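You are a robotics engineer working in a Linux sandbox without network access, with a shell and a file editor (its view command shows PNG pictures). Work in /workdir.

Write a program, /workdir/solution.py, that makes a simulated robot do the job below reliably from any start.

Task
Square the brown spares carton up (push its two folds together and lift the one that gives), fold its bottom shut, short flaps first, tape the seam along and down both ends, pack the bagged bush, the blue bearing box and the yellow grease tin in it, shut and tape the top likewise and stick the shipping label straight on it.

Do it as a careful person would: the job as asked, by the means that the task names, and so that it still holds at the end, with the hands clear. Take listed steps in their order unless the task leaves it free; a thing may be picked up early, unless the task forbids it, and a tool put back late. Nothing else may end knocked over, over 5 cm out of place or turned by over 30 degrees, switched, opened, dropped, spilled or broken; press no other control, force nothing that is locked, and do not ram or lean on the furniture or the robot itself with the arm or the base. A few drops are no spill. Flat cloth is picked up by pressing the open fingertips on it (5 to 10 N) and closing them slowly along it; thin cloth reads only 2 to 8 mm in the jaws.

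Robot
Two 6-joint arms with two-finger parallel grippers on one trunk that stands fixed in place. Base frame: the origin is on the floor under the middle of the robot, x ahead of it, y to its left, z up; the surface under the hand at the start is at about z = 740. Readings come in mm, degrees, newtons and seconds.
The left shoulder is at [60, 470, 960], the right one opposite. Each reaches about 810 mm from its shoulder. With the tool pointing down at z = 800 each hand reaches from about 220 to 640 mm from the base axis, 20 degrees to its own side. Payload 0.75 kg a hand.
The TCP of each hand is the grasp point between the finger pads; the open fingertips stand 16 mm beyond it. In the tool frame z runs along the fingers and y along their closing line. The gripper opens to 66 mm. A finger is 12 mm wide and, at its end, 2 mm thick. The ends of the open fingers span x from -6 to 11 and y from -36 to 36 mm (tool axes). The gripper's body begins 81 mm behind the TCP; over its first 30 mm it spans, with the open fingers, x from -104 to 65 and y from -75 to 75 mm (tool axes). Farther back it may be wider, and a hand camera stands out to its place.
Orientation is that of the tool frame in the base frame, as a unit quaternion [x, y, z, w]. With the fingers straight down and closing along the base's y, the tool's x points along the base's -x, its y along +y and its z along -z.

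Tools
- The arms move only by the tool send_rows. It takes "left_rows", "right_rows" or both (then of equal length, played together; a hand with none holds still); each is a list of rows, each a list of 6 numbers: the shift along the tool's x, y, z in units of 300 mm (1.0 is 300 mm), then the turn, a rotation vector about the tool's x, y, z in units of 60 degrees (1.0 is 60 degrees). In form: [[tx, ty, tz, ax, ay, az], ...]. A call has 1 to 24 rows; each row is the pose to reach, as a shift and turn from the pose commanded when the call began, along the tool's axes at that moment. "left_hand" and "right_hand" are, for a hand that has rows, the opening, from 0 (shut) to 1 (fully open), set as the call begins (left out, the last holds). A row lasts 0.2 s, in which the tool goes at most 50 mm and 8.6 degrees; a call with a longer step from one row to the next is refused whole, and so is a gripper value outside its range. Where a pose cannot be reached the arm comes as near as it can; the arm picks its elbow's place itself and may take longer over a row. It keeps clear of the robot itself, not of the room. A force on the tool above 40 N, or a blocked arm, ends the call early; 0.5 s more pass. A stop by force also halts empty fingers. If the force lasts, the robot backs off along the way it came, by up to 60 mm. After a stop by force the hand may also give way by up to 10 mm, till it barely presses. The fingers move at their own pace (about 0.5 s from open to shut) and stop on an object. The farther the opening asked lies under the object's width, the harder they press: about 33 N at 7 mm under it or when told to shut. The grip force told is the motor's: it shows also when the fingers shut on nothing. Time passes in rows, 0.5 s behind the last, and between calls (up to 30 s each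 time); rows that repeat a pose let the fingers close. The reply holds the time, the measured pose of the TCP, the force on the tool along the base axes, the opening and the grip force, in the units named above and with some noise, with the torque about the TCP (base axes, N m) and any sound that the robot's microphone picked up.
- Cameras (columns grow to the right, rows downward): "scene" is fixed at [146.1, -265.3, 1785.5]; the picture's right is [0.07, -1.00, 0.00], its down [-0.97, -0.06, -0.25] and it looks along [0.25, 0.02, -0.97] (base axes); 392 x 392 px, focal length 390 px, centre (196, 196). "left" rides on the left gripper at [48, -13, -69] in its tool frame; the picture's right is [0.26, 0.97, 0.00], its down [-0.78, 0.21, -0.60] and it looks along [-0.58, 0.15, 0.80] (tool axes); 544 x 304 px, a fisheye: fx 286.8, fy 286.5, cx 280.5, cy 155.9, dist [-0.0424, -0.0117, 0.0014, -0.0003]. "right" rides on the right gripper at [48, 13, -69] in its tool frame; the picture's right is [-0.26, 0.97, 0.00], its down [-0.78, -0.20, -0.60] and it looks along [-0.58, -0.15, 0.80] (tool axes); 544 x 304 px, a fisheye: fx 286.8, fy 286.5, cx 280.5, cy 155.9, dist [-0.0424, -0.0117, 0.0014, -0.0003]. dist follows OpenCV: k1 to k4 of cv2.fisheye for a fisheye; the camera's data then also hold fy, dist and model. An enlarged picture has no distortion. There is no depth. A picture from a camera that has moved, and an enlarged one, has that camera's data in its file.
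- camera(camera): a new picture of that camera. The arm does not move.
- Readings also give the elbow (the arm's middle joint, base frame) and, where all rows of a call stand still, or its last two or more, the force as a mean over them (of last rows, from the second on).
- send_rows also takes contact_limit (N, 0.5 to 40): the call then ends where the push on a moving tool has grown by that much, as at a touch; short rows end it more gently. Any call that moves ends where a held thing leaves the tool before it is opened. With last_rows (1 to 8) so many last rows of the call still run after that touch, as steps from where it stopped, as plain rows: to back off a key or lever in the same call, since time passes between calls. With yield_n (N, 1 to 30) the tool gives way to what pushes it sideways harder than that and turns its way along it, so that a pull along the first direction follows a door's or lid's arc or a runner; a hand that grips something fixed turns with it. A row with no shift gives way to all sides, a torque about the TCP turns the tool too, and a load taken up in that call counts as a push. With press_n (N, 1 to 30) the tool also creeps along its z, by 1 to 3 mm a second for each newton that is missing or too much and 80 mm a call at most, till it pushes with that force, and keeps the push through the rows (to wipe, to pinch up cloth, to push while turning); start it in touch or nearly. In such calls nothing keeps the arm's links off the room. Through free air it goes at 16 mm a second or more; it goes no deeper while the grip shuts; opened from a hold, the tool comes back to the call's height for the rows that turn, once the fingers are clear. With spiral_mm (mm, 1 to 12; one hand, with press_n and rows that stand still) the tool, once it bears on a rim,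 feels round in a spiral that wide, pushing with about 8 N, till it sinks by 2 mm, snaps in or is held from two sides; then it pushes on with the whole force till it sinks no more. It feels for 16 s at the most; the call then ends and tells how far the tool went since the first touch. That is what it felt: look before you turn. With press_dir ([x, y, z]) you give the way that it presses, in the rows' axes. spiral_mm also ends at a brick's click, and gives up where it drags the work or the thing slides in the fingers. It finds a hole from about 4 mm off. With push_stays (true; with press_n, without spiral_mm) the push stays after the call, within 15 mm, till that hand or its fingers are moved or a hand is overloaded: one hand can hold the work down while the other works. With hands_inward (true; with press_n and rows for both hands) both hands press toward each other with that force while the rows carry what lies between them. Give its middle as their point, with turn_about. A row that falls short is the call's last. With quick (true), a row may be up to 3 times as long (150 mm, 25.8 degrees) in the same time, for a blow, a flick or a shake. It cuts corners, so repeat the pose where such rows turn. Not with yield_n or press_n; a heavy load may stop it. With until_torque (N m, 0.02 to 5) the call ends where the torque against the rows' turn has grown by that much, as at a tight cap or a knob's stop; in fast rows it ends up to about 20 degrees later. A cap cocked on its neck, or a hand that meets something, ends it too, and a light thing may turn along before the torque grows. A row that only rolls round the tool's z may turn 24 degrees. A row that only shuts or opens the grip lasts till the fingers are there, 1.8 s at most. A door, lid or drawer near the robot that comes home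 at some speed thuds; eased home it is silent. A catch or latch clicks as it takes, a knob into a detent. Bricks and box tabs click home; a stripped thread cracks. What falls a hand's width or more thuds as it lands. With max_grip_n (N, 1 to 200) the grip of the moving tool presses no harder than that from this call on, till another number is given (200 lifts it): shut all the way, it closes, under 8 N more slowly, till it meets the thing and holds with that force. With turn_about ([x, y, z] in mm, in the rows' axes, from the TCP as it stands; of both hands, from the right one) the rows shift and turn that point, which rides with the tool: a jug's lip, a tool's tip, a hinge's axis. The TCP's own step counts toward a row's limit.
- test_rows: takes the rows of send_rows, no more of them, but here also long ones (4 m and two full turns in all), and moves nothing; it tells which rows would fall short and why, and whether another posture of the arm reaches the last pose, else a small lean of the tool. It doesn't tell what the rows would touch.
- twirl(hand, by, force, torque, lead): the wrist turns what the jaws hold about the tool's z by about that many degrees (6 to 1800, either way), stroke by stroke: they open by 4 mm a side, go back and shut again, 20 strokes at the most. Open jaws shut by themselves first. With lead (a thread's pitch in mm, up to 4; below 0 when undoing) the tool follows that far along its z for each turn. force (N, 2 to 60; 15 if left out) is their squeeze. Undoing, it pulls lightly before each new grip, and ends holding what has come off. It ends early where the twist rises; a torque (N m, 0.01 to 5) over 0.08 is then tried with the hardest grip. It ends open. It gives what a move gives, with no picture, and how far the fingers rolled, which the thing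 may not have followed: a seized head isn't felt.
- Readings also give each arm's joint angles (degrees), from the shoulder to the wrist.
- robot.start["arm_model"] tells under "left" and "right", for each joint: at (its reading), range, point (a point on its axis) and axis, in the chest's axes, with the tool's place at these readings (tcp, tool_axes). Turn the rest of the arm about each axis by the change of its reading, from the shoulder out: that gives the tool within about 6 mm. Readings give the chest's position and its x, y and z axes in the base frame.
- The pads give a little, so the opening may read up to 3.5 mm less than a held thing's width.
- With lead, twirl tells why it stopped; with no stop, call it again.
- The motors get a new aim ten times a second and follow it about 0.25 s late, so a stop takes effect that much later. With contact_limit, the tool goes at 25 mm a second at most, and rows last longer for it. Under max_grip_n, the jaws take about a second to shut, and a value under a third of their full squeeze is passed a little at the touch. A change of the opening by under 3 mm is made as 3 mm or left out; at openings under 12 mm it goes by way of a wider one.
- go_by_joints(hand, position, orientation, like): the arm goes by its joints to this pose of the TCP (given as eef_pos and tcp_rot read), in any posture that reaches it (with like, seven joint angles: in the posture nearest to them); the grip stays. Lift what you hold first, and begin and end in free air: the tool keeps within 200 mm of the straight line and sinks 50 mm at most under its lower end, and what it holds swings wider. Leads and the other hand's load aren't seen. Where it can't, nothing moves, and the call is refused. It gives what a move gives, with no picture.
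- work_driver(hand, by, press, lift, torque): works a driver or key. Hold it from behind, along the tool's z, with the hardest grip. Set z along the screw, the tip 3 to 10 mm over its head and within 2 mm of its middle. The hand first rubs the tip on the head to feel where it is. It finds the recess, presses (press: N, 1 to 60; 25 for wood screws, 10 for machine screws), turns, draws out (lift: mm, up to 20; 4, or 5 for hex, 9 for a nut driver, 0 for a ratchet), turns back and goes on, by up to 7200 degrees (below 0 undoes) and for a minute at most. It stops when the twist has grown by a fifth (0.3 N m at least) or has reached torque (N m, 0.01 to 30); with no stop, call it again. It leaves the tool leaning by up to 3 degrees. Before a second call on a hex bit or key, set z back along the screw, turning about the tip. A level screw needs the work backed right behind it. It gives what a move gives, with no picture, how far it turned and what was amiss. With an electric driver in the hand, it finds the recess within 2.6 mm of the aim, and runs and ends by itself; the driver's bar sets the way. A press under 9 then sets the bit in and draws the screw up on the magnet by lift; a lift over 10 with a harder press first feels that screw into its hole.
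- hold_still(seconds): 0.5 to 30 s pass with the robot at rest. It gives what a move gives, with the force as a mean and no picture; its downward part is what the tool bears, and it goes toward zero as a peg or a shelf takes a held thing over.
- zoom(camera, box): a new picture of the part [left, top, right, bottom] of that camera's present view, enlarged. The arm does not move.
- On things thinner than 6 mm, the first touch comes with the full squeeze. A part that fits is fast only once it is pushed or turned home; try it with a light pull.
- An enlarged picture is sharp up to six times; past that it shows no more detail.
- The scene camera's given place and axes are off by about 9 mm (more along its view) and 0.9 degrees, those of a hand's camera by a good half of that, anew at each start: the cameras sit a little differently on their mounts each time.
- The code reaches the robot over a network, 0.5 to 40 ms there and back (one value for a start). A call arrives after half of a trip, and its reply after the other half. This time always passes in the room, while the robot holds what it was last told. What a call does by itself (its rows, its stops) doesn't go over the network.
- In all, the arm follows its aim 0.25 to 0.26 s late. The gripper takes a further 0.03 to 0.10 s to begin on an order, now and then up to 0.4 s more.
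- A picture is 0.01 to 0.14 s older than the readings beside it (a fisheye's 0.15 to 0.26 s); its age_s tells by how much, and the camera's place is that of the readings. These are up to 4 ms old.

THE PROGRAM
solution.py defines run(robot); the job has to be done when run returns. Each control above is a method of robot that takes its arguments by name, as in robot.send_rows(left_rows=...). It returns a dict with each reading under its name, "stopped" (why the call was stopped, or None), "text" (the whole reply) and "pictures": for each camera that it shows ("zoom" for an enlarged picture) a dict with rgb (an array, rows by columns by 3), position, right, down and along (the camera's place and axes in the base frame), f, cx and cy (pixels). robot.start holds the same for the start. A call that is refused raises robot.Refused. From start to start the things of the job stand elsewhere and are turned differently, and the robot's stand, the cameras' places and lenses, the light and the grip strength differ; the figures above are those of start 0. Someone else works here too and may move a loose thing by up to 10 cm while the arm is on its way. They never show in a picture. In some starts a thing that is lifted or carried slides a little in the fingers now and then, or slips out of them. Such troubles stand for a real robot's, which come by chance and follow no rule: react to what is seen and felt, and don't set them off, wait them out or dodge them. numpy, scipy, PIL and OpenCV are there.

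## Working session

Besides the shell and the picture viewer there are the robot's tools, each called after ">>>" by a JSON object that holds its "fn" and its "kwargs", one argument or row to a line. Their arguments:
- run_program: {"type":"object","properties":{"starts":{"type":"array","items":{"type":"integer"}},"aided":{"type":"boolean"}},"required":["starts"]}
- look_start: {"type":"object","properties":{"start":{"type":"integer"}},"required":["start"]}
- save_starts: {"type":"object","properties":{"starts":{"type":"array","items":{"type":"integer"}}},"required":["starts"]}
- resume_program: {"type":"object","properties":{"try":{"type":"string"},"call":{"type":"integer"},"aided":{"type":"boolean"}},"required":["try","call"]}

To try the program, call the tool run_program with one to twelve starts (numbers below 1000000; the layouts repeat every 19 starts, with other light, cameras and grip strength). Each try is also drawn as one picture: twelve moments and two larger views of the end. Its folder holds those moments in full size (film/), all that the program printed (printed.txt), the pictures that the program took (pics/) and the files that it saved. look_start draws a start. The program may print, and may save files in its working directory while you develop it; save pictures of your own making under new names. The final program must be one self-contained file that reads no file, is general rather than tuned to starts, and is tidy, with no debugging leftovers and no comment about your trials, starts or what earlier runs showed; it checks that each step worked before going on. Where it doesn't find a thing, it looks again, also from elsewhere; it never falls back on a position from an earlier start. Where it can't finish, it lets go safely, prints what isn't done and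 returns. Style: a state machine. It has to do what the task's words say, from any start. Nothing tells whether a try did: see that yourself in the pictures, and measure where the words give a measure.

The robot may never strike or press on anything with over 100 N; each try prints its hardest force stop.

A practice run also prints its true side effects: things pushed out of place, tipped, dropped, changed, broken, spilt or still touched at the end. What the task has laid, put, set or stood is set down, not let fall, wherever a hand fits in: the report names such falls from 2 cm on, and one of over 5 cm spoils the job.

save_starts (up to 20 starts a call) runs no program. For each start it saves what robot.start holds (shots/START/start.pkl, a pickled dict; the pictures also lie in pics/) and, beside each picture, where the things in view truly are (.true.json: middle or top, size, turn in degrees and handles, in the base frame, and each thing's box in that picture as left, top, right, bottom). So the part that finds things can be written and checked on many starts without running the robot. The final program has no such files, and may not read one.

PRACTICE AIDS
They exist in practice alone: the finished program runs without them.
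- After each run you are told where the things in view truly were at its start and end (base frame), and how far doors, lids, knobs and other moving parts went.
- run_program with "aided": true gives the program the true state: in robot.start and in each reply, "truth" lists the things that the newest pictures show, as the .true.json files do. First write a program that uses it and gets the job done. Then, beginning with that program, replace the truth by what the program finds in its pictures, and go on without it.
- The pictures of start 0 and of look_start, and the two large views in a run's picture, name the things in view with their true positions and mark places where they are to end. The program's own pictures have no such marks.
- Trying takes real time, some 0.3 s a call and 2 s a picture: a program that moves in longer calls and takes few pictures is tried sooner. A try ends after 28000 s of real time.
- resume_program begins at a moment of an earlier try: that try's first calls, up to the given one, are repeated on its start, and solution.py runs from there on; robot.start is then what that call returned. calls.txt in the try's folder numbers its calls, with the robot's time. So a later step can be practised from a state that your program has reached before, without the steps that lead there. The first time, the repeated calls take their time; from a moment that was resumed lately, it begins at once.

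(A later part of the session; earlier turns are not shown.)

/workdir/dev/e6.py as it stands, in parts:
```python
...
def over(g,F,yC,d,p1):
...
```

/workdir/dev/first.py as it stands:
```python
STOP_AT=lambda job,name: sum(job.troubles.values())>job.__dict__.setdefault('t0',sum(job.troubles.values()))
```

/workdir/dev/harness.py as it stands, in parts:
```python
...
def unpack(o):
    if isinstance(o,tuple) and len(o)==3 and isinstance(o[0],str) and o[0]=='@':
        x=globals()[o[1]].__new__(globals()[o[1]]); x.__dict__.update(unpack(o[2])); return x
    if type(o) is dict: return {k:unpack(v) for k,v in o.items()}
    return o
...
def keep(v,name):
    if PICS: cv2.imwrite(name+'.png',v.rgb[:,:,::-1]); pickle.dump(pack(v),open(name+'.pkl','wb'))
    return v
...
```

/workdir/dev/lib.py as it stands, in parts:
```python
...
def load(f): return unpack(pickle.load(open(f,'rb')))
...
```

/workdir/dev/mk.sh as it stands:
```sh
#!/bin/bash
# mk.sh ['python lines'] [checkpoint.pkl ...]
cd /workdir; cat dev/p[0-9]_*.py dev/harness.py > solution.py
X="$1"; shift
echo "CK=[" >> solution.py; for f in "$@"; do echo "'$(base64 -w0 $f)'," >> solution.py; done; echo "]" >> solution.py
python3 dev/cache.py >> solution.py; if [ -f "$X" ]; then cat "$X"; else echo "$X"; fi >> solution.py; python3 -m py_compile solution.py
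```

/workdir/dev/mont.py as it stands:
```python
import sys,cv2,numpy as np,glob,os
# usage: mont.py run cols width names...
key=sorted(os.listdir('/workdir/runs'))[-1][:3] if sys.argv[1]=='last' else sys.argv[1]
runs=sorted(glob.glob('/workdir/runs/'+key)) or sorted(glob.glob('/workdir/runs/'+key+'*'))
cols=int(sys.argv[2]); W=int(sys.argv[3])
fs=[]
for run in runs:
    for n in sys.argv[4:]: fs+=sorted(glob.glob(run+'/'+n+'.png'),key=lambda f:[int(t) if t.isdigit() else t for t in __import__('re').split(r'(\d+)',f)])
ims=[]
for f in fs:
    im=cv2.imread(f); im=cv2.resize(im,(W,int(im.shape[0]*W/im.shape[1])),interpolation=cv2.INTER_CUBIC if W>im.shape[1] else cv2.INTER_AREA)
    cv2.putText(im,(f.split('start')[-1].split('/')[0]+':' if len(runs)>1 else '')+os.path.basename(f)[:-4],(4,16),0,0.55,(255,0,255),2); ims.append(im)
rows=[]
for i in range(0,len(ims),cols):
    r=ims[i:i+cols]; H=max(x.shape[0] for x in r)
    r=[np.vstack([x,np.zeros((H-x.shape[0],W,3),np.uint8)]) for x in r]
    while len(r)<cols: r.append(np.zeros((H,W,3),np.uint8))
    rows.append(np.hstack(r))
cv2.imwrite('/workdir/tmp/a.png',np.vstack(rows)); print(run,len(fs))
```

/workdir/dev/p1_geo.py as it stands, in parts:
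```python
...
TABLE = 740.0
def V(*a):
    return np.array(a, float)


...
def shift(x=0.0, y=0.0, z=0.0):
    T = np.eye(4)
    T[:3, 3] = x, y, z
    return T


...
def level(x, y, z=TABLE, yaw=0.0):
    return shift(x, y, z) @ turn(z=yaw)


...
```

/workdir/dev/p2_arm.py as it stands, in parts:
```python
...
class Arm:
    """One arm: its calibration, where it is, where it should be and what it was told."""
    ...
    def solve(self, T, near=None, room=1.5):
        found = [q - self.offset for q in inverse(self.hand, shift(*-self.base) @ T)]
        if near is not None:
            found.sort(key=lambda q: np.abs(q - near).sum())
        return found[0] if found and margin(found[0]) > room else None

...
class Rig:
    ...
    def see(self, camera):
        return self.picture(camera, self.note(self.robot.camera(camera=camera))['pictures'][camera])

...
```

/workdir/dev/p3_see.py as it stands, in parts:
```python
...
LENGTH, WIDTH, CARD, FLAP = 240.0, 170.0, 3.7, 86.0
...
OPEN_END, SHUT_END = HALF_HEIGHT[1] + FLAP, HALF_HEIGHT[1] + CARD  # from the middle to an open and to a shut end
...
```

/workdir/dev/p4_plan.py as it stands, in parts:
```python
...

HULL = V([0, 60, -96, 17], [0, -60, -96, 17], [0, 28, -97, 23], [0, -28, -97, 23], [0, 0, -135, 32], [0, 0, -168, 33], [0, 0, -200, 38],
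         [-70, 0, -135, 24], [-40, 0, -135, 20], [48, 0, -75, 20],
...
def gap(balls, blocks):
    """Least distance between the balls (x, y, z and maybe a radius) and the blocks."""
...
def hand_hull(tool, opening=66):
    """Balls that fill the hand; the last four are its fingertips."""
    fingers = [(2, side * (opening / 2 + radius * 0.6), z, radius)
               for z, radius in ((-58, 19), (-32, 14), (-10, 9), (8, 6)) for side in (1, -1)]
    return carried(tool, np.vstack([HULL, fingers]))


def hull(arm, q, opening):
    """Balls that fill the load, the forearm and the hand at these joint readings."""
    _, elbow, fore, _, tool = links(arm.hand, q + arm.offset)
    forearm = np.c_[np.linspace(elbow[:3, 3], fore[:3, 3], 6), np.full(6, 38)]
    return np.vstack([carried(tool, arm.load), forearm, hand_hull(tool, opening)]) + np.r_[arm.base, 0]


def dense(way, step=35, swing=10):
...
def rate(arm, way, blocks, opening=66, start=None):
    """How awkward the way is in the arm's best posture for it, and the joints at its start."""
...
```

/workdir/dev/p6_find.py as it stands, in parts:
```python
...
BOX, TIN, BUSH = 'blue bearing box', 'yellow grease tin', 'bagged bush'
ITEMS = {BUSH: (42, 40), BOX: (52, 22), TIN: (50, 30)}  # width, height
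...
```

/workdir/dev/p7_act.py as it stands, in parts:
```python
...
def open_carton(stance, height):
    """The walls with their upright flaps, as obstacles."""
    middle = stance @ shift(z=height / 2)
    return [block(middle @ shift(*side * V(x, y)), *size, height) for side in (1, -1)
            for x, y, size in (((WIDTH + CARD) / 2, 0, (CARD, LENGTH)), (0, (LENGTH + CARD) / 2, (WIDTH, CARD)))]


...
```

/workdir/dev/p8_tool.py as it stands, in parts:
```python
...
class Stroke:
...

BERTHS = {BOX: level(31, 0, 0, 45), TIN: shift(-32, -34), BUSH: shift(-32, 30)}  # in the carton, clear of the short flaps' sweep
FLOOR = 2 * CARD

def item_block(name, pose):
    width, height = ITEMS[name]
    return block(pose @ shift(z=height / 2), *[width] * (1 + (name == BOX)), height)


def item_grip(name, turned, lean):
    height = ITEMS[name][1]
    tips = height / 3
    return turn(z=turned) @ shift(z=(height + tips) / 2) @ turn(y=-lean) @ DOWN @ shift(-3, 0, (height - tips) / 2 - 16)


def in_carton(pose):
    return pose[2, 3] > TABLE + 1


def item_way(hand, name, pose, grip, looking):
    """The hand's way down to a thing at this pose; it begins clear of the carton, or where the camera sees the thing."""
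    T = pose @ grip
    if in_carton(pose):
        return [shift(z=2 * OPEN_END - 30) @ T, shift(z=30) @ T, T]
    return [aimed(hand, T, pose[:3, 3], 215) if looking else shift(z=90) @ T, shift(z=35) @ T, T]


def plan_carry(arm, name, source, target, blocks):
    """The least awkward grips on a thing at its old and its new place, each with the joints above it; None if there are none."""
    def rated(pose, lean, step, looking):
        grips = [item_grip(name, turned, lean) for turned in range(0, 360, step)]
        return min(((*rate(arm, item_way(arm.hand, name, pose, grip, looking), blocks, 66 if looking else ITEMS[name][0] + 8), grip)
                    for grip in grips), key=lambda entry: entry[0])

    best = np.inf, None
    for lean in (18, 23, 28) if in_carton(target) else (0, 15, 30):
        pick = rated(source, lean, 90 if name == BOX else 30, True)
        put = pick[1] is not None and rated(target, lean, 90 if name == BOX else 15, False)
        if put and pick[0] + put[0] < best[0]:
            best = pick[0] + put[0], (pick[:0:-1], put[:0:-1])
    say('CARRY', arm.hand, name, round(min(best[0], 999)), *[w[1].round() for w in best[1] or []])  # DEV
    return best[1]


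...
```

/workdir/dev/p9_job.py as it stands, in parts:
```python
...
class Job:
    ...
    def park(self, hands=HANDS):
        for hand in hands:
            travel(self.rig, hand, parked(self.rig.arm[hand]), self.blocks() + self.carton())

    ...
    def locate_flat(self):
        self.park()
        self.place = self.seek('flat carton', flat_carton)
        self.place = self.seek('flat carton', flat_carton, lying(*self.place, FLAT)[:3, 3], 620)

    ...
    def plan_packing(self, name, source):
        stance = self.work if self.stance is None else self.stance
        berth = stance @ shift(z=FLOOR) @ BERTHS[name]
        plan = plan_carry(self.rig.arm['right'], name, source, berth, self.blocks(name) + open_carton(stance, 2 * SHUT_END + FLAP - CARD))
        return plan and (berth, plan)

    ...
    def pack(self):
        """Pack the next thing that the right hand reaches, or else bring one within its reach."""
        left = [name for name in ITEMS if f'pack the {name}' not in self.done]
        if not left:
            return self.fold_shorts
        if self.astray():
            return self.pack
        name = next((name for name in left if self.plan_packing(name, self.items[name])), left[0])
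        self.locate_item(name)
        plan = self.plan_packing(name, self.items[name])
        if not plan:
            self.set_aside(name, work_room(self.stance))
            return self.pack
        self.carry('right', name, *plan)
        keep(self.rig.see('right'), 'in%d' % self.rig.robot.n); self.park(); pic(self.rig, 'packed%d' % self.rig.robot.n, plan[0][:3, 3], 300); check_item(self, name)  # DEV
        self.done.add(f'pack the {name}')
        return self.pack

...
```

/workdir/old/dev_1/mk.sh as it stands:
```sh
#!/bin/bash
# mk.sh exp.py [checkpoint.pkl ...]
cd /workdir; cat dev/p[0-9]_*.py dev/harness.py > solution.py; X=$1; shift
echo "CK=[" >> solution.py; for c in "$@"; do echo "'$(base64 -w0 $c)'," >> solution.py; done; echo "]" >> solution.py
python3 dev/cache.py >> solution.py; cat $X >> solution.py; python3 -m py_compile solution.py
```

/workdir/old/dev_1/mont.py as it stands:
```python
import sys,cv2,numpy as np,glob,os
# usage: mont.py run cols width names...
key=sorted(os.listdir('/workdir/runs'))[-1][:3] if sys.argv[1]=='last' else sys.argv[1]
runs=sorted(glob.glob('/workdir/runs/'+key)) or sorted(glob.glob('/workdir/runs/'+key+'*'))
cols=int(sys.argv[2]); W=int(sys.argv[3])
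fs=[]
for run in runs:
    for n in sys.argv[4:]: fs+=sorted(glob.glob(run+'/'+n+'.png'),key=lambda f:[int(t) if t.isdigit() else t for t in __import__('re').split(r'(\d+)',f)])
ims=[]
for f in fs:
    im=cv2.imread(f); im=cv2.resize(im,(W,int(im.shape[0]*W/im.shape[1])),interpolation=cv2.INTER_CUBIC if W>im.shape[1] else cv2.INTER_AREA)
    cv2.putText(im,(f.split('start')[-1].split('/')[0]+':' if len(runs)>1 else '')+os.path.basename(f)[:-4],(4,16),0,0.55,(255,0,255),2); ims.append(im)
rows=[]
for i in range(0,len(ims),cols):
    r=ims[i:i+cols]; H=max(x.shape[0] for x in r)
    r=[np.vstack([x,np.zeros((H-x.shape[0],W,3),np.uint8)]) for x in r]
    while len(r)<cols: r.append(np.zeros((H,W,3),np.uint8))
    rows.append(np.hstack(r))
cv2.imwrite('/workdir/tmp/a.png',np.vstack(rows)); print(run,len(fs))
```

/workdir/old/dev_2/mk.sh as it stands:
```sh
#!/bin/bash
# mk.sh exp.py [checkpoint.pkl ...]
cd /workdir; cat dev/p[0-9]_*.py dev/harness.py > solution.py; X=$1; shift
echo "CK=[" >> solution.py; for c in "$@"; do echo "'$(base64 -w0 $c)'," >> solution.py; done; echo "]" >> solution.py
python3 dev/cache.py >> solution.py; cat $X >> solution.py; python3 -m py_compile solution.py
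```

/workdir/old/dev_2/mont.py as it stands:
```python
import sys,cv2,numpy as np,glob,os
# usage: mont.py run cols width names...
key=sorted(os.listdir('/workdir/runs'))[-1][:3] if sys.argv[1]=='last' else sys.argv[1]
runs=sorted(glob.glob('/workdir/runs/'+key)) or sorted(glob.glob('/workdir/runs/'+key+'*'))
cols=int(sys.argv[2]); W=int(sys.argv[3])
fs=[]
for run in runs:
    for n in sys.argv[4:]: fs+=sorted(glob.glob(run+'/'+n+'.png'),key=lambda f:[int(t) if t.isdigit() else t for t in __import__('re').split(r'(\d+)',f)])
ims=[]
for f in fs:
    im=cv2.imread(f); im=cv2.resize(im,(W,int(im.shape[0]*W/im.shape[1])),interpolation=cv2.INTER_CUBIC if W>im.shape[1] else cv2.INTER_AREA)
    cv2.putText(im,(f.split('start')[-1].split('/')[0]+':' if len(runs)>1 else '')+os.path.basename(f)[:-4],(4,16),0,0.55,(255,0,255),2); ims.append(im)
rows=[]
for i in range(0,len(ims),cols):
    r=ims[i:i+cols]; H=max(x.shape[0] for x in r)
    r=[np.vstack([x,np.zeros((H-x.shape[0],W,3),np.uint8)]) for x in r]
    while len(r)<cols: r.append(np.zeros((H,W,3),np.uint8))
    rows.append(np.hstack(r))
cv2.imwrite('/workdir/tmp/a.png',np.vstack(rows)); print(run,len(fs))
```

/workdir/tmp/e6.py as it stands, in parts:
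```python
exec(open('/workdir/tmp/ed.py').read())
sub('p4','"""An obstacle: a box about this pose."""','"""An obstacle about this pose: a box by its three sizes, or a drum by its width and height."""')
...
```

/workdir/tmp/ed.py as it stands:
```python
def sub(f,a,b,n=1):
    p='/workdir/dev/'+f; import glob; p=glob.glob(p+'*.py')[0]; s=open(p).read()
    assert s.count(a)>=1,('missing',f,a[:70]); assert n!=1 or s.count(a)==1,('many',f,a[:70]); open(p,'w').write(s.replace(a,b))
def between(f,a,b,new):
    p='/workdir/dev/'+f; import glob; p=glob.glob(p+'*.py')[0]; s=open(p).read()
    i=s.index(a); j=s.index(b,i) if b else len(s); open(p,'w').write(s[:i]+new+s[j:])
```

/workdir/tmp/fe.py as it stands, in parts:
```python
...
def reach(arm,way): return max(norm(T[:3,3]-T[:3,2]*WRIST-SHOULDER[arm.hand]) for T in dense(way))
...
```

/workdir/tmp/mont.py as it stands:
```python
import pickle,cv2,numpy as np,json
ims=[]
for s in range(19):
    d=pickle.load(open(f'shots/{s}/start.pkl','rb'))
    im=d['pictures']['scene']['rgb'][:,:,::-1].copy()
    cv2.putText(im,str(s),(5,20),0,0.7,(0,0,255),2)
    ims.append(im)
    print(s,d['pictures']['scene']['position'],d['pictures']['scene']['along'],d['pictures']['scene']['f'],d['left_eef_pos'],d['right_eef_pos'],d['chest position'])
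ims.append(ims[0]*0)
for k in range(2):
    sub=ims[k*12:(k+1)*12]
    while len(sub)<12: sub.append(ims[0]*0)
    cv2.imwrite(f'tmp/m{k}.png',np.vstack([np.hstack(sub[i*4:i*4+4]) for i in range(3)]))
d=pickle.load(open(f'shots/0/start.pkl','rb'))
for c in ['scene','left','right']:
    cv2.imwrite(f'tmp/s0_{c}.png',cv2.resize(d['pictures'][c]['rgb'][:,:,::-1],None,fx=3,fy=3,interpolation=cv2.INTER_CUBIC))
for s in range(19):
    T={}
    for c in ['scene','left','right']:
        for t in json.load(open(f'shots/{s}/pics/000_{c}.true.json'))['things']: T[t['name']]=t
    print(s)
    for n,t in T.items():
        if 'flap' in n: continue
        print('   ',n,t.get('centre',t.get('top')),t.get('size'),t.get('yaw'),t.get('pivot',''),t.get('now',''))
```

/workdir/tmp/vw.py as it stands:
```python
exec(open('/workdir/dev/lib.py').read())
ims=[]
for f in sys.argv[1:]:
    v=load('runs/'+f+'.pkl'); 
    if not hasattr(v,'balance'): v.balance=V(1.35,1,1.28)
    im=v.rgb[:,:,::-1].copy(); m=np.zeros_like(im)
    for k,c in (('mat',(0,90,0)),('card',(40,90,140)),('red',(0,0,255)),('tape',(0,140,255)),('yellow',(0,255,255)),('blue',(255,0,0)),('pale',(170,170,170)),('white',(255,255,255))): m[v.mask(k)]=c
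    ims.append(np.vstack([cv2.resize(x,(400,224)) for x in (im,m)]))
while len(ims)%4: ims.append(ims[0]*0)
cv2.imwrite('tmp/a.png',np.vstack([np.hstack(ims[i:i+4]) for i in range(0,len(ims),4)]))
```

```bash
cd /workdir && head -c 900 tmp/f2.py; timeout 280 python3 tmp/f2.py | cut -c1-200 | tail -22; dev/mk.sh dev/first.py runs/063_start14/ck_269_pack.pkl
```

```text
exec(open('/workdir/dev/lib.py').read())
def ld(f):
    v=load('runs/'+f+'.pkl')
    if not hasattr(v,'balance'): v.balance=V(1.35,1,1.28)
    return v
n,g,st=pickle.load(open('runs/050_start13/ck_taped.pkl','rb')); g=unpack(g); arm=g['arm']['right']; H=st['H']
for k in ('r0','r1','r2'):
    v=ld('050_start13/'+k); tool=v.pose@inv(remount(v.on_tool,arm.mount)); t0=time.time(); h=gun_in_hand(v,tool,H)
    print(k,local(H,h),'roller off',apply(H@inv(h),ROLLER)-ROLLER,round(time.time()-t0,1))
for f in sorted(glob.glob('runs/054*/g2.pkl')):
    v=load(f); n,g,st=pickle.load(open(f[:-6]+'ck_cal.pkl','rb')); arm=unpack(g)['arm']['right']; tool=v.pose@inv(remount(v.on_tool,arm.mount)); h=gun_in_hand(v,tool,H)
    print(f[9:],None if h is None else (local(H,h),apply(H@inv(h),ROLLER)-ROLLER))
table=V([130,-900],[830,-900],[830,340],[130,340])
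for f,n in (('h_yelr',TIN),('h_blul',BOX),('h_blur',BOstart1/g2.pkl (array([ 4.2,  1.5, -1. , -1.3,  0.6,  1.4]), array([-1.9,  7.3, -5.1]))
start10/g2.pkl (array([ 4.4,  0.9,  4.4, -0.4,  6.7, -0.7]), array([ -6.1,  -0. , -19.3]))
start12/g2.pkl (array([ 1.8,  0.4,  3.2, -0.2,  1.5,  1.9]), array([-2.2,  5.5, -2.3]))
start14/g2.pkl (array([ 1.1,  0.4,  1.1, -0.4, -0.9,  1.3]), array([-1.1,  4.4,  3.2]))
start8/g2.pkl (array([ 1.7,  1.7, -1.5,  0.2, -0.7,  0.9]), array([-0.3,  3.7,  0.2]))
h_yelr (array([249.,  64.]), np.float64(0.0)) ([261.0, 49.0, 755.0], -103.0)
h_blul (array([278.2, 239.3]), np.float64(20.66968190892359)) ([284.0, 238.0, 751.0], -159.0)
h_blur (array([299.3,  40.8]), np.float64(0.391498570682036)) ([304.0, 39.0, 751.0], -90.0)
h_bagl (array([372.2, 114.3]), np.float64(5.1991595037378526e-05)) ([369.0, 117.0, 760.0], 138.0)
h_bagr (array([314.6,  38.1]), np.float64(-6.627904139236957e-05)) ([302.0, 41.0, 760.0], 138.0)
034_start13/a
   STANCE [ 336.7 -175.1] 26.4 share 0.99 400
   STANCE [ 336.7 -175.1] 26.4 share 0.99 400
   3.5
034_start13/b
   STANCE [ 341.2 -172.8] 28.4 share 0.82 400
   STANCE [ 341.3 -172.7] 28.4 share 0.82 400
   3.4
034_start13/d
   STANCE [ 349.2 -175.7] 31.0 share 0.96 400
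   STANCE [ 349.2 -175.7] 31.0 share 0.96 400
   3.2Traceback (most recent call last):
  File "/workdir/tmp/f2.py", line 17, in <module>
    v=ld(f); t={t['name'][20:]:V(*t['centre']) for t in getattr(v,'truth',[]) if 'centre' in t}
  File "/workdir/tmp/f2.py", line 3, in ld
    v=load('runs/'+f+'.pkl')
  File "<string>", line 6, in load
FileNotFoundError: [Errno 2] No such file or directory: 'runs/034_start13/e.pkl'
```

>>> {"fn": "resume_program", "kwargs": {
  "try": "063_start14",
  "call": 269,
  "aided": true
}}

```text
start 14: the program ran to its end; ended at 560 s after 62 calls; force stops 1, the hardest at 46 N; side effects: none; picture: runs/064_start14/film.png
truly, at the start (base frame, mm): brown spares carton middle [402.0, -238.0, 742.0], turned -99.0 degrees; bagged bush middle [594.0, -177.0, 760.0], turned 57.0 degrees; brown spares carton inside top [358.0, -231.0, 828.0], turned -99.0 degrees; blue bearing box middle [340.0, -8.0, 751.0], turned 168.0 degrees; yellow grease tin middle [468.0, 214.0, 755.0], turned 127.0 degrees; shipping label middle [540.0, 14.0, 815.0], turned -103.0 degrees; brown spares carton left wall middle [407.0, -203.0, 749.0], turned to 2.0 degrees (shut 90.0, open 0.0); brown spares carton back wall middle [376.0, -406.0, 752.0], turned to 178.0 degrees (shut 90.0, open 0.0); brown spares carton front top flap middle [495.0, -252.0, 742.0], turned to 0.0 degrees (shut 90.0, open 0.0); brown spares carton left top flap middle [496.0, -217.0, 749.0], turned to 0.0 degrees (shut 90.0, open 0.0); brown spares carton back top flap middle [469.0, -420.0, 752.0], turned to 0.0 degrees (shut 90.0, open 0.0); brown spares carton front bottom flap middle [309.0, -224.0, 742.0], turned to 0.0 degrees (shut 90.0, open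 0.0); brown spares carton left bottom flap middle [318.0, -190.0, 749.0], turned to 0.0 degrees (shut 90.0, open 0.0); brown spares carton back bottom flap middle [283.0, -392.0, 752.0], turned to 0.0 degrees (shut 90.0, open 0.0); label feeder middle [565.0, 8.0, 777.0], turned -103.0 degrees; carton leaflet middle [787.0, -298.0, 873.0], turned -92.0 degrees
truly, at the end (base frame, mm): brown spares carton middle [457.0, -143.0, 792.0], turned -60.0 degrees; bagged bush middle [339.0, -183.0, 766.0], turned -78.0 degrees; brown spares carton inside top [381.0, -186.0, 748.0], turned -60.0 degrees; blue bearing box middle [409.0, -170.0, 756.0], turned 164.0 degrees; yellow grease tin middle [318.0, 46.0, 755.0], turned 96.0 degrees; shipping label middle [540.0, 14.0, 815.0], turned -103.0 degrees; cross divider middle [485.0, 568.0, 768.0], turned 0.0 degrees; divider stand middle [433.0, 640.0, 753.0], turned -90.0 degrees; red tape gun middle [467.0, -627.0, 769.0], turned 19.0 degrees
truly, parts that move: brown spares carton left wall turns from 90 (shut) to 0 (open) degrees: 2 at the start, 2 to 87.8 on the way, 87.8 at the end; brown spares carton back wall turns from 90 (shut) to 0 (open) degrees: 178 at the start, 92.2 to 178 on the way, 92.2 at the end; brown spares carton front top flap turns from 90 (shut) to 0 (open) degrees: 0 at the start, 0 to 1.2 on the way, 1.2 at the end; brown spares carton left top flap turns from 90 (shut) to 0 (open) degrees: 0 at the start, 0 to 0 on the way, -0 at the end; brown spares carton back top flap turns from 90 (shut) to 0 (open) degrees: 0 at the start, -1.4 to 0 on the way, -1.4 at the end; brown spares carton front bottom flap turns from 90 (shut) to 0 (open) degrees: 0 at the start, 0 to 90.1 on the way,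 90.1 at the end; brown spares carton left bottom flap turns from 90 (shut) to 0 (open) degrees: 0 at the start, 0 to 89.9 on the way, 89.8 at the end; brown spares carton back bottom flap turns from 90 (shut) to 0 (open) degrees: 0 at the start, 0 to 90.1 on the way, 90.1 at the end
pack: stopped in row 11 (right hand): the force on the tool passed its limit at 46 N (the readings are from after the stop); the commanded pose is now the measured one
Not done: pack the yellow grease tin; shut and tape its top; stick the label on
```

```bash
cd /workdir && grep -vE "^CHOSE|STANCE \[|TRUTH" runs/064_start14/log.txt | cut -c1-330 | tail -22; tail -12 runs/064_start14/calls.txt
```

```text
   stance err [-3.9 -2.4  0.5]
CARRY right yellow grease tin 999
   ITEM yellow [464. 215.] err [-3.8  0.8] 0 z [740.0, 770.0] tilt 0
CARRY right yellow grease tin 999
CARRY right yellow grease tin 92 [ 80.  38.  80. -31.  54.  83.] [ 46.  19.  76. -19. 105. 136.]
CARRY left yellow grease tin 23 [ 37.  15. 112.  -5.  37.   9.] [60. 27. 93. -2. 44. -0.]
ASIDE yellow grease tin left [464.2 214.8] [316.  44.]
   ITEM yellow [464. 215.] err [-3.7  0.9] 0 z [740.0, 770.0] tilt 0
#297 at l p [466 214 769] e [ 0.7 -0.1  2. ] F [-2  0  1] w 66.0 q [ 34  35 101  -4  29   5]
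#302 down l p [316  42 767] e [-0.3 -0.4  3.6] F [0 0 6] w 46.8 q [60 38 95 -3 32  0]
== pack #304 t 517
   stance err [-3.5 -2.4  0.5]
CARRY right yellow grease tin 92 [ 80.  38.  80. -31.  54.  83.] [ 46.  19.  76. -19. 105. 136.]
   ITEM yellow [314.  43.] err [-4.  -0.2] 0 z [740.0, 770.0] tilt 0
CARRY right yellow grease tin 93 [ 78.  31.  93. -32.  41.  70.] [ 46.  19.  76. -19. 105. 136.]
   ITEM yellow [313.  39.] err [-5.5 -4.3] 0 z [740.0, 770.0] tilt 0
#315 at r p [312  38 767] e [-0.1 -0.8  0.1] F [-1  0  1] w 66.0 q [ 69  45  83 -32  34  64]
  STOP #320 stopped in row 11 (right hand): the force on the tool passed its limit at 46 N (the readings are from after the stop); the commanded pose is now the measured on
TROUBLE pack stopped in row 11 (right hand): the force on the tool passed its limit at 46 N (the readings are from after the stop); the commanded pose is now the measured one | order:249 < play:303 < move:278 < release_item:1702 < carry:1883 < pack:2113
#326 down r p [312  39 767] e [-0.2  0.8  3.7] F [-1 -3  1] w 48.0 q [ 69  46  82 -31  34  64]
== pack #331 t 560
END t 560 calls 331 ['pack the yellow grease tin', 'shut and tape its top', 'stick the label on'] {'make_room': 1, 'pack': 1}
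320 540.1 s send_rows
321 542.2 s send_rows
322 543.5 s go_by_joints
323 545.5 s go_by_joints
324 546.8 s go_by_joints
325 548.3 s send_rows
326 550.2 s send_rows
327 551.8 s send_rows
328 553.8 s send_rows
329 555.5 s send_rows
330 556.5 s go_by_joints
331 560.1 s go_by_joints
```

```bash
cd /workdir && cat > tmp/t2.py <<'EOF'
exec(open('/workdir/dev/lib.py').read())
n,p,st=pickle.load(open('runs/064_start14/ck_304_pack.pkl','rb')); job=unpack(p); g=job.rig; arm=g.arm['right']
say=lambda *a:None
S=job.stance; walls=open_carton(S,2*SHUT_END+FLAP-CARD)
for name in ITEMS:
    berth,((pick,above),(put,over))=job.plan_packing(name,level(314,43,TABLE,15))
    way=item_way('right',name,berth,put,False); T=inv(S)@way[-1]
    print(name,'z',T[:3,2].round(2),'x',T[:3,0].round(2),T[:3,3], over.round())
    q=over
    for W in way:
        q=arm.solve(W,q); H=hull(arm,q,ITEMS[name][0]+8)
        G=np.array([[gap(b[None],[w]) for w in walls] for b in H]); 
        print('  ',q.round(),[(int(G[:,j].argmin())-6,round(G[:,j].min())) for j in range(4)])
EOF
python3 tmp/t2.py; python3 dev/mont.py 064 3 420 'film/0[89]*' 'film/10*' 'in*' 'packed*'
```

```text
bagged bush z [-0.3  0.3 -0.9] x [ 0.6 -0.6 -0.5] [-33.   31.   37.8] [  36.   19.   75.   23.  102. -127.]
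   [  36.   19.   75.   23.  102. -127.] [(21, 123), (21, 100), (20, 82), (9, 145)]
   [  36.   35.   94.   23.   71. -139.] [(1, 27), (12, 54), (10, 22), (0, 60)]
   [  36.   39.   94.   24.   67. -141.] [(-1, 19), (12, 50), (10, 13), (6, 50)]
blue bearing box z [ 0.3 -0.3 -0.9] x [-0.6  0.6 -0.5] [30.   1.  31.1] [ 51.  11.  89. -27.  70.  74.]
   [ 51.  11.  89. -27.  70.  74.] [(20, 75), (20, 117), (21, 113), (21, 116)]
   [ 51.  30. 105. -41.  40.  98.] [(10, 21), (0, 28), (1, 24), (12, 84)]
   [ 51.  34. 105. -44.  37. 103.] [(10, 16), (6, 17), (6, 13), (12, 82)]
yellow grease tin z [-0.2 -0.4 -0.9] x [ 0.4  0.8 -0.5] [-31.9 -33.9  34.1] [ 46.  19.  76. -19. 105. 136.]
   [ 46.  19.  76. -19. 105. 136.] [(20, 113), (9, 136), (21, 76), (20, 98)]
   [ 46.  35.  94. -19.  73. 147.] [(0, 25), (-1, 50), (1, 7), (10, 48)]
   [ 46.  39.  94. -19.  69. 148.] [(0, 25), (6, 37), (1, 7), (10, 45)]
/workdir/runs/064_start14 5
```

View /workdir/tmp/a.png

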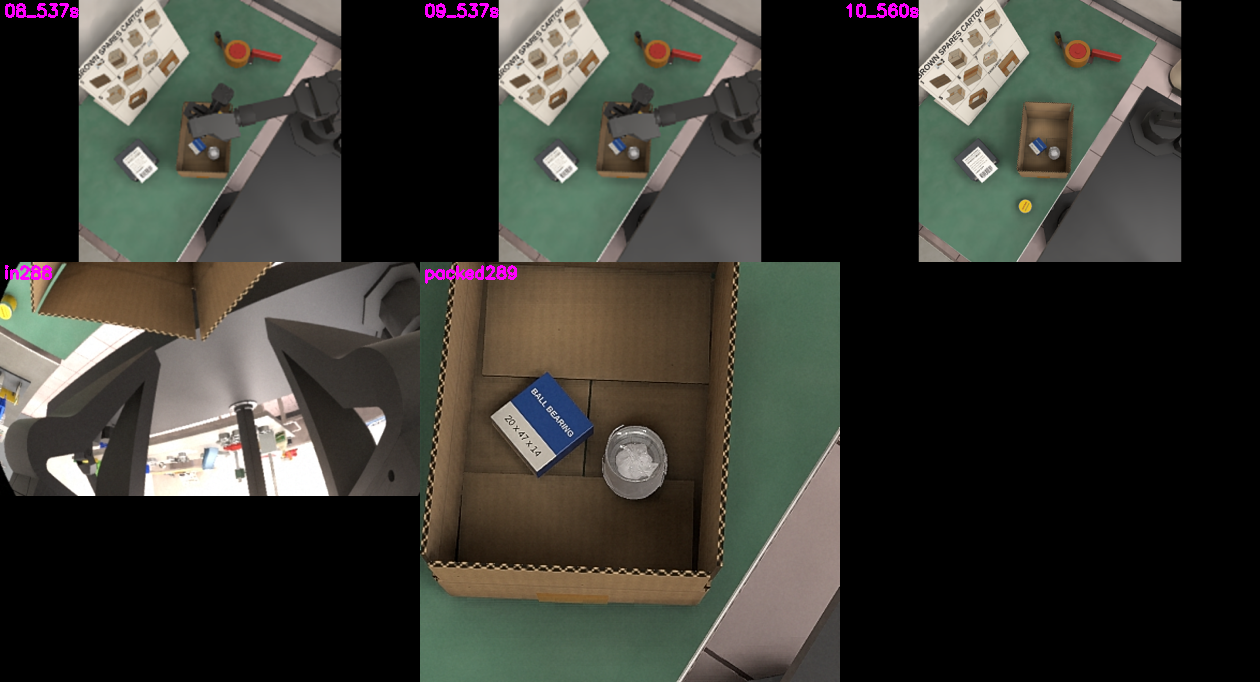

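```bash
cd /workdir && cat > tmp/e1.py <<'EOF'
exec(open('/workdir/tmp/ed.py').read())
sub('p4',"HULL = V([0, 60, -96, 17], [0, -60, -96, 17], [0, 28","HULL = V(*[(x, y, -96, 14) for x in (7, -7) for y in (63, -63)], [0, 28")
EOF
python3 tmp/e1.py; cat > tmp/t2.py <<'EOF'
exec(open('/workdir/dev/lib.py').read())
arm=Arm('right'); say=lambda *a:None
for S in (level(355,-185,TABLE,29),level(385,-185,TABLE,31),level(325,-205,TABLE,22)):
  walls=open_carton(S,2*SHUT_END+FLAP-CARD); others=[]
  for name,sx,y,yaw in ((BUSH,-1,31,0),(BOX,1,0,45),(TIN,-1,-36,0)):
    res=[]
    for x in (20,24,28,32):
      berth=S@level(sx*x,y,FLOOR,yaw)
      for lean in (18,23,28):
        for t in np.arange(0,360,90 if name==BOX else 7.5):
            way=item_way('right',name,berth,item_grip(name,t,lean),False)
            H=np.vstack([hand_hull(T,ITEMS[name][0]+8) for T in dense(way,20)]); r=gap(H,walls)
            if r>9:
                c,q=rate(arm,way,[],ITEMS[name][0]+8)
                if q is not None: res.append((round(r,1),x,lean,t,round(gap(H,others)) if others else 99,round(c),q.round().astype(int).tolist()))
    res.sort(reverse=True); print(name); [print('   ',*r) for r in res[:4]]
    others.append(item_block(name,S@level(sx*26,y,FLOOR,yaw)))
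EOF
python3 tmp/t2.py
```

```text
bagged bush
    16.2 20 23 135.0 99 22 [40, 16, 79, 19, 98, -124]
    15.8 28 28 127.5 99 21 [38, 14, 83, 24, 96, -119]
    15.3 20 23 127.5 99 21 [39, 14, 82, 20, 95, -117]
    14.9 28 28 135.0 99 22 [38, 16, 80, 23, 100, -125]
blue bearing box
    14.9 20 23 270 14 19 [53, 8, 92, -22, 73, 74]
    14.9 20 23 0 -10 28 [37, 2, 99, 16, 61, -43]
    14.2 32 28 270 8 19 [55, 9, 92, -28, 71, 78]
    14.2 32 28 0 -2 36 [35, 2, 101, 21, 56, -47]
yellow grease tin
    16.8 28 28 232.5 8 24 [48, 18, 78, -16, 107, 145]
    15.7 24 23 232.5 9 23 [46, 16, 79, -13, 103, 144]
    15.7 20 23 225.0 5 26 [45, 18, 77, -11, 105, 150]
    14.5 20 23 232.5 8 23 [46, 17, 78, -13, 103, 144]
bagged bush
    16.2 20 23 135.0 99 22 [38, 21, 72, 18, 102, -127]
    15.8 28 28 127.5 99 22 [35, 19, 75, 24, 100, -122]
    15.3 20 23 127.5 99 22 [37, 19, 74, 20, 98, -121]
    14.9 28 28 135.0 99 22 [36, 21, 72, 22, 104, -128]
blue bearing box
    14.9 20 23 270 14 18 [50, 11, 88, -22, 72, 69]
    14.9 20 23 0 -10 17 [34, 7, 93, 17, 63, -47]
    14.2 32 28 270 8 18 [51, 12, 88, -27, 70, 72]
    14.2 32 28 0 -2 22 [32, 7, 94, 22, 59, -52]
yellow grease tin
    16.8 28 28 232.5 8 25 [45, 22, 71, -18, 108, 140]
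    15.7 24 23 232.5 9 23 [44, 20, 73, -15, 104, 139]
    15.7 20 23 225.0 5 24 [43, 23, 70, -13, 107, 145]
    14.5 20 23 232.5 8 23 [44, 21, 72, -15, 104, 139]
bagged bush
    16.2 20 23 135.0 99 21 [40, 8, 90, 20, 92, -118]
    15.8 28 28 127.5 99 21 [38, 6, 94, 26, 91, -114]
    15.3 20 23 127.5 99 21 [39, 6, 92, 22, 89, -112]
    14.9 28 28 135.0 99 22 [38, 8, 91, 24, 94, -120]
blue bearing box
    14.9 20 23 270 14 19 [55, 3, 98, -23, 75, 83]
    14.9 20 23 0 -10 51 [38, -6, 108, 13, 58, -34]
    14.2 32 28 270 8 19 [57, 5, 98, -29, 74, 87]
    14.2 32 28 0 -2 64 [36, -6, 110, 18, 53, -39]
yellow grease tin
    16.8 28 28 232.5 8 30 [48, 12, 87, -12, 106, 153]
    15.7 24 23 232.5 9 28 [47, 10, 89, -11, 102, 152]
    15.7 20 23 225.0 5 33 [46, 11, 87, -8, 104, 158]
    14.5 20 23 232.5 8 28 [47, 10, 88, -11, 102, 152]
```

```bash
cd /workdir && cat > tmp/e1.py <<'EOF'
exec(open('/workdir/tmp/ed.py').read())
between('p8',"BERTHS = {","\n\n\ndef item_block","""FLOOR, PACKING_LEAN = 2 * CARD, 28
# places in the carton: clear of the short flaps' sweep, and turned so that the hand has the most room between the walls
BERTHS = {BUSH: level(-28, 31, FLOOR, 127.5), BOX: level(30, 0, FLOOR, 315), TIN: level(-28, -36, FLOOR, 232.5)}""")
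sub('p8',"for lean in (18, 23, 28) if in_carton(target) else (0, 15, 30):","for lean in (PACKING_LEAN,) if in_carton(target) else (0, 15, 30):")
sub('p8',"rated(target, lean, 90 if name == BOX else 15, False)","rated(target, lean, 360 if in_carton(target) else 90 if name == BOX else 30, False)")
sub('p9',"berth = stance @ shift(z=FLOOR) @ BERTHS[name]","berth = stance @ BERTHS[name]")
sub('p9',"        name = next((name for name in left if self.plan_packing(name, self.items[name])), left[0])\n","        name = left[0]\n")
sub('p9','"""Pack the next thing that the right hand reaches, or else bring one within its reach."""','"""Pack the next thing, or first bring it within the right hand\'s reach."""')
sub('p9',"keep(self.rig.see('right'), 'in%d' % self.rig.robot.n); self.park()","self.park()")
EOF
python3 tmp/e1.py; python3 tmp/vw.py 060_start14/packed251 064_start14/packed289 2>&1 | tail -1; ls runs/060_start14/packed* ; dev/mk.sh dev/first.py runs/064_start14/ck_304_pack.pkl
```

```text
FileNotFoundError: [Errno 2] No such file or directory: 'runs/060_start14/packed251.pkl'
runs/060_start14/packed250.pkl
runs/060_start14/packed250.png
```

>>> {"fn": "resume_program", "kwargs": {
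  "try": "064_start14",
  "call": 304,
  "aided": true
}}

```text
start 14: the program ran to its end; ended at 745 s after 120 calls; force stops 0; side effects: spares gun is still touched; picture: runs/065_start14/film.png
truly, at the start (base frame, mm): brown spares carton middle [402.0, -238.0, 742.0], turned -99.0 degrees; bagged bush middle [594.0, -177.0, 760.0], turned 57.0 degrees; brown spares carton inside top [358.0, -231.0, 828.0], turned -99.0 degrees; blue bearing box middle [340.0, -8.0, 751.0], turned 168.0 degrees; yellow grease tin middle [468.0, 214.0, 755.0], turned 127.0 degrees; shipping label middle [540.0, 14.0, 815.0], turned -103.0 degrees; brown spares carton left wall middle [407.0, -203.0, 749.0], turned to 2.0 degrees (shut 90.0, open 0.0); brown spares carton back wall middle [376.0, -406.0, 752.0], turned to 178.0 degrees (shut 90.0, open 0.0); brown spares carton front top flap middle [495.0, -252.0, 742.0], turned to 0.0 degrees (shut 90.0, open 0.0); brown spares carton left top flap middle [496.0, -217.0, 749.0], turned to 0.0 degrees (shut 90.0, open 0.0); brown spares carton back top flap middle [469.0, -420.0, 752.0], turned to 0.0 degrees (shut 90.0, open 0.0); brown spares carton front bottom flap middle [309.0, -224.0, 742.0], turned to 0.0 degrees (shut 90.0, open 0.0); brown spares carton left bottom flap middle [318.0, -190.0, 749.0], turned to 0.0 degrees (shut 90.0, open 0.0); brown spares carton back bottom flap middle [283.0, -392.0, 752.0], turned to 0.0 degrees (shut 90.0, open 0.0); label feeder middle [565.0, 8.0, 777.0], turned -103.0 degrees; carton leaflet middle [787.0, -298.0, 873.0], turned -92.0 degrees
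truly, at the end (base frame, mm): brown spares carton middle [462.0, -141.0, 792.0], turned -64.0 degrees; bagged bush middle [348.0, -185.0, 765.0], turned -77.0 degrees; yellow grease tin middle [373.0, -225.0, 762.0], turned -36.0 degrees; shipping label middle [540.0, 14.0, 815.0], turned -103.0 degrees; green tote tag middle [320.0, 605.0, 783.0], turned -90.0 degrees; cross divider middle [485.0, 568.0, 768.0], turned 0.0 degrees; cross divider middle [485.0, 616.0, 768.0], turned 0.0 degrees; divider stand middle [433.0, 640.0, 753.0], turned -90.0 degrees; cross divider middle [485.0, 664.0, 768.0], turned 0.0 degrees
truly, parts that move: brown spares carton left wall turns from 90 (shut) to 0 (open) degrees: 2 at the start, 2 to 87.8 on the way, 87.7 at the end; brown spares carton back wall turns from 90 (shut) to 0 (open) degrees: 178 at the start, 92.2 to 178 on the way, 92.3 at the end; brown spares carton front top flap turns from 90 (shut) to 0 (open) degrees: 0 at the start, 0 to 90.3 on the way, 90.3 at the end; brown spares carton left top flap turns from 90 (shut) to 0 (open) degrees: 0 at the start, 0 to 172 on the way, 91.5 at the end; brown spares carton back top flap turns from 90 (shut) to 0 (open) degrees: 0 at the start, 0 to 90.3 on the way, 90 at the end; brown spares carton front bottom flap turns from 90 (shut) to 0 (open) degrees: 0 at the start, 0 to 90.1 on the way, 90 at the end; brown spares carton left bottom flap turns from 90 (shut) to 0 (open) degrees: 0 at the start, 0 to 89.9 on the way, 89.7 at the end; brown spares carton back bottom flap turns from 90 (shut) to 0 (open) degrees: 0 at the start, 0 to 90.1 on the way, 90 at the end
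tape: stopped in row 5 (right hand): the arm was blocked; the commanded pose is now the measured one
Not done: shut and tape its top; stick the label on
```

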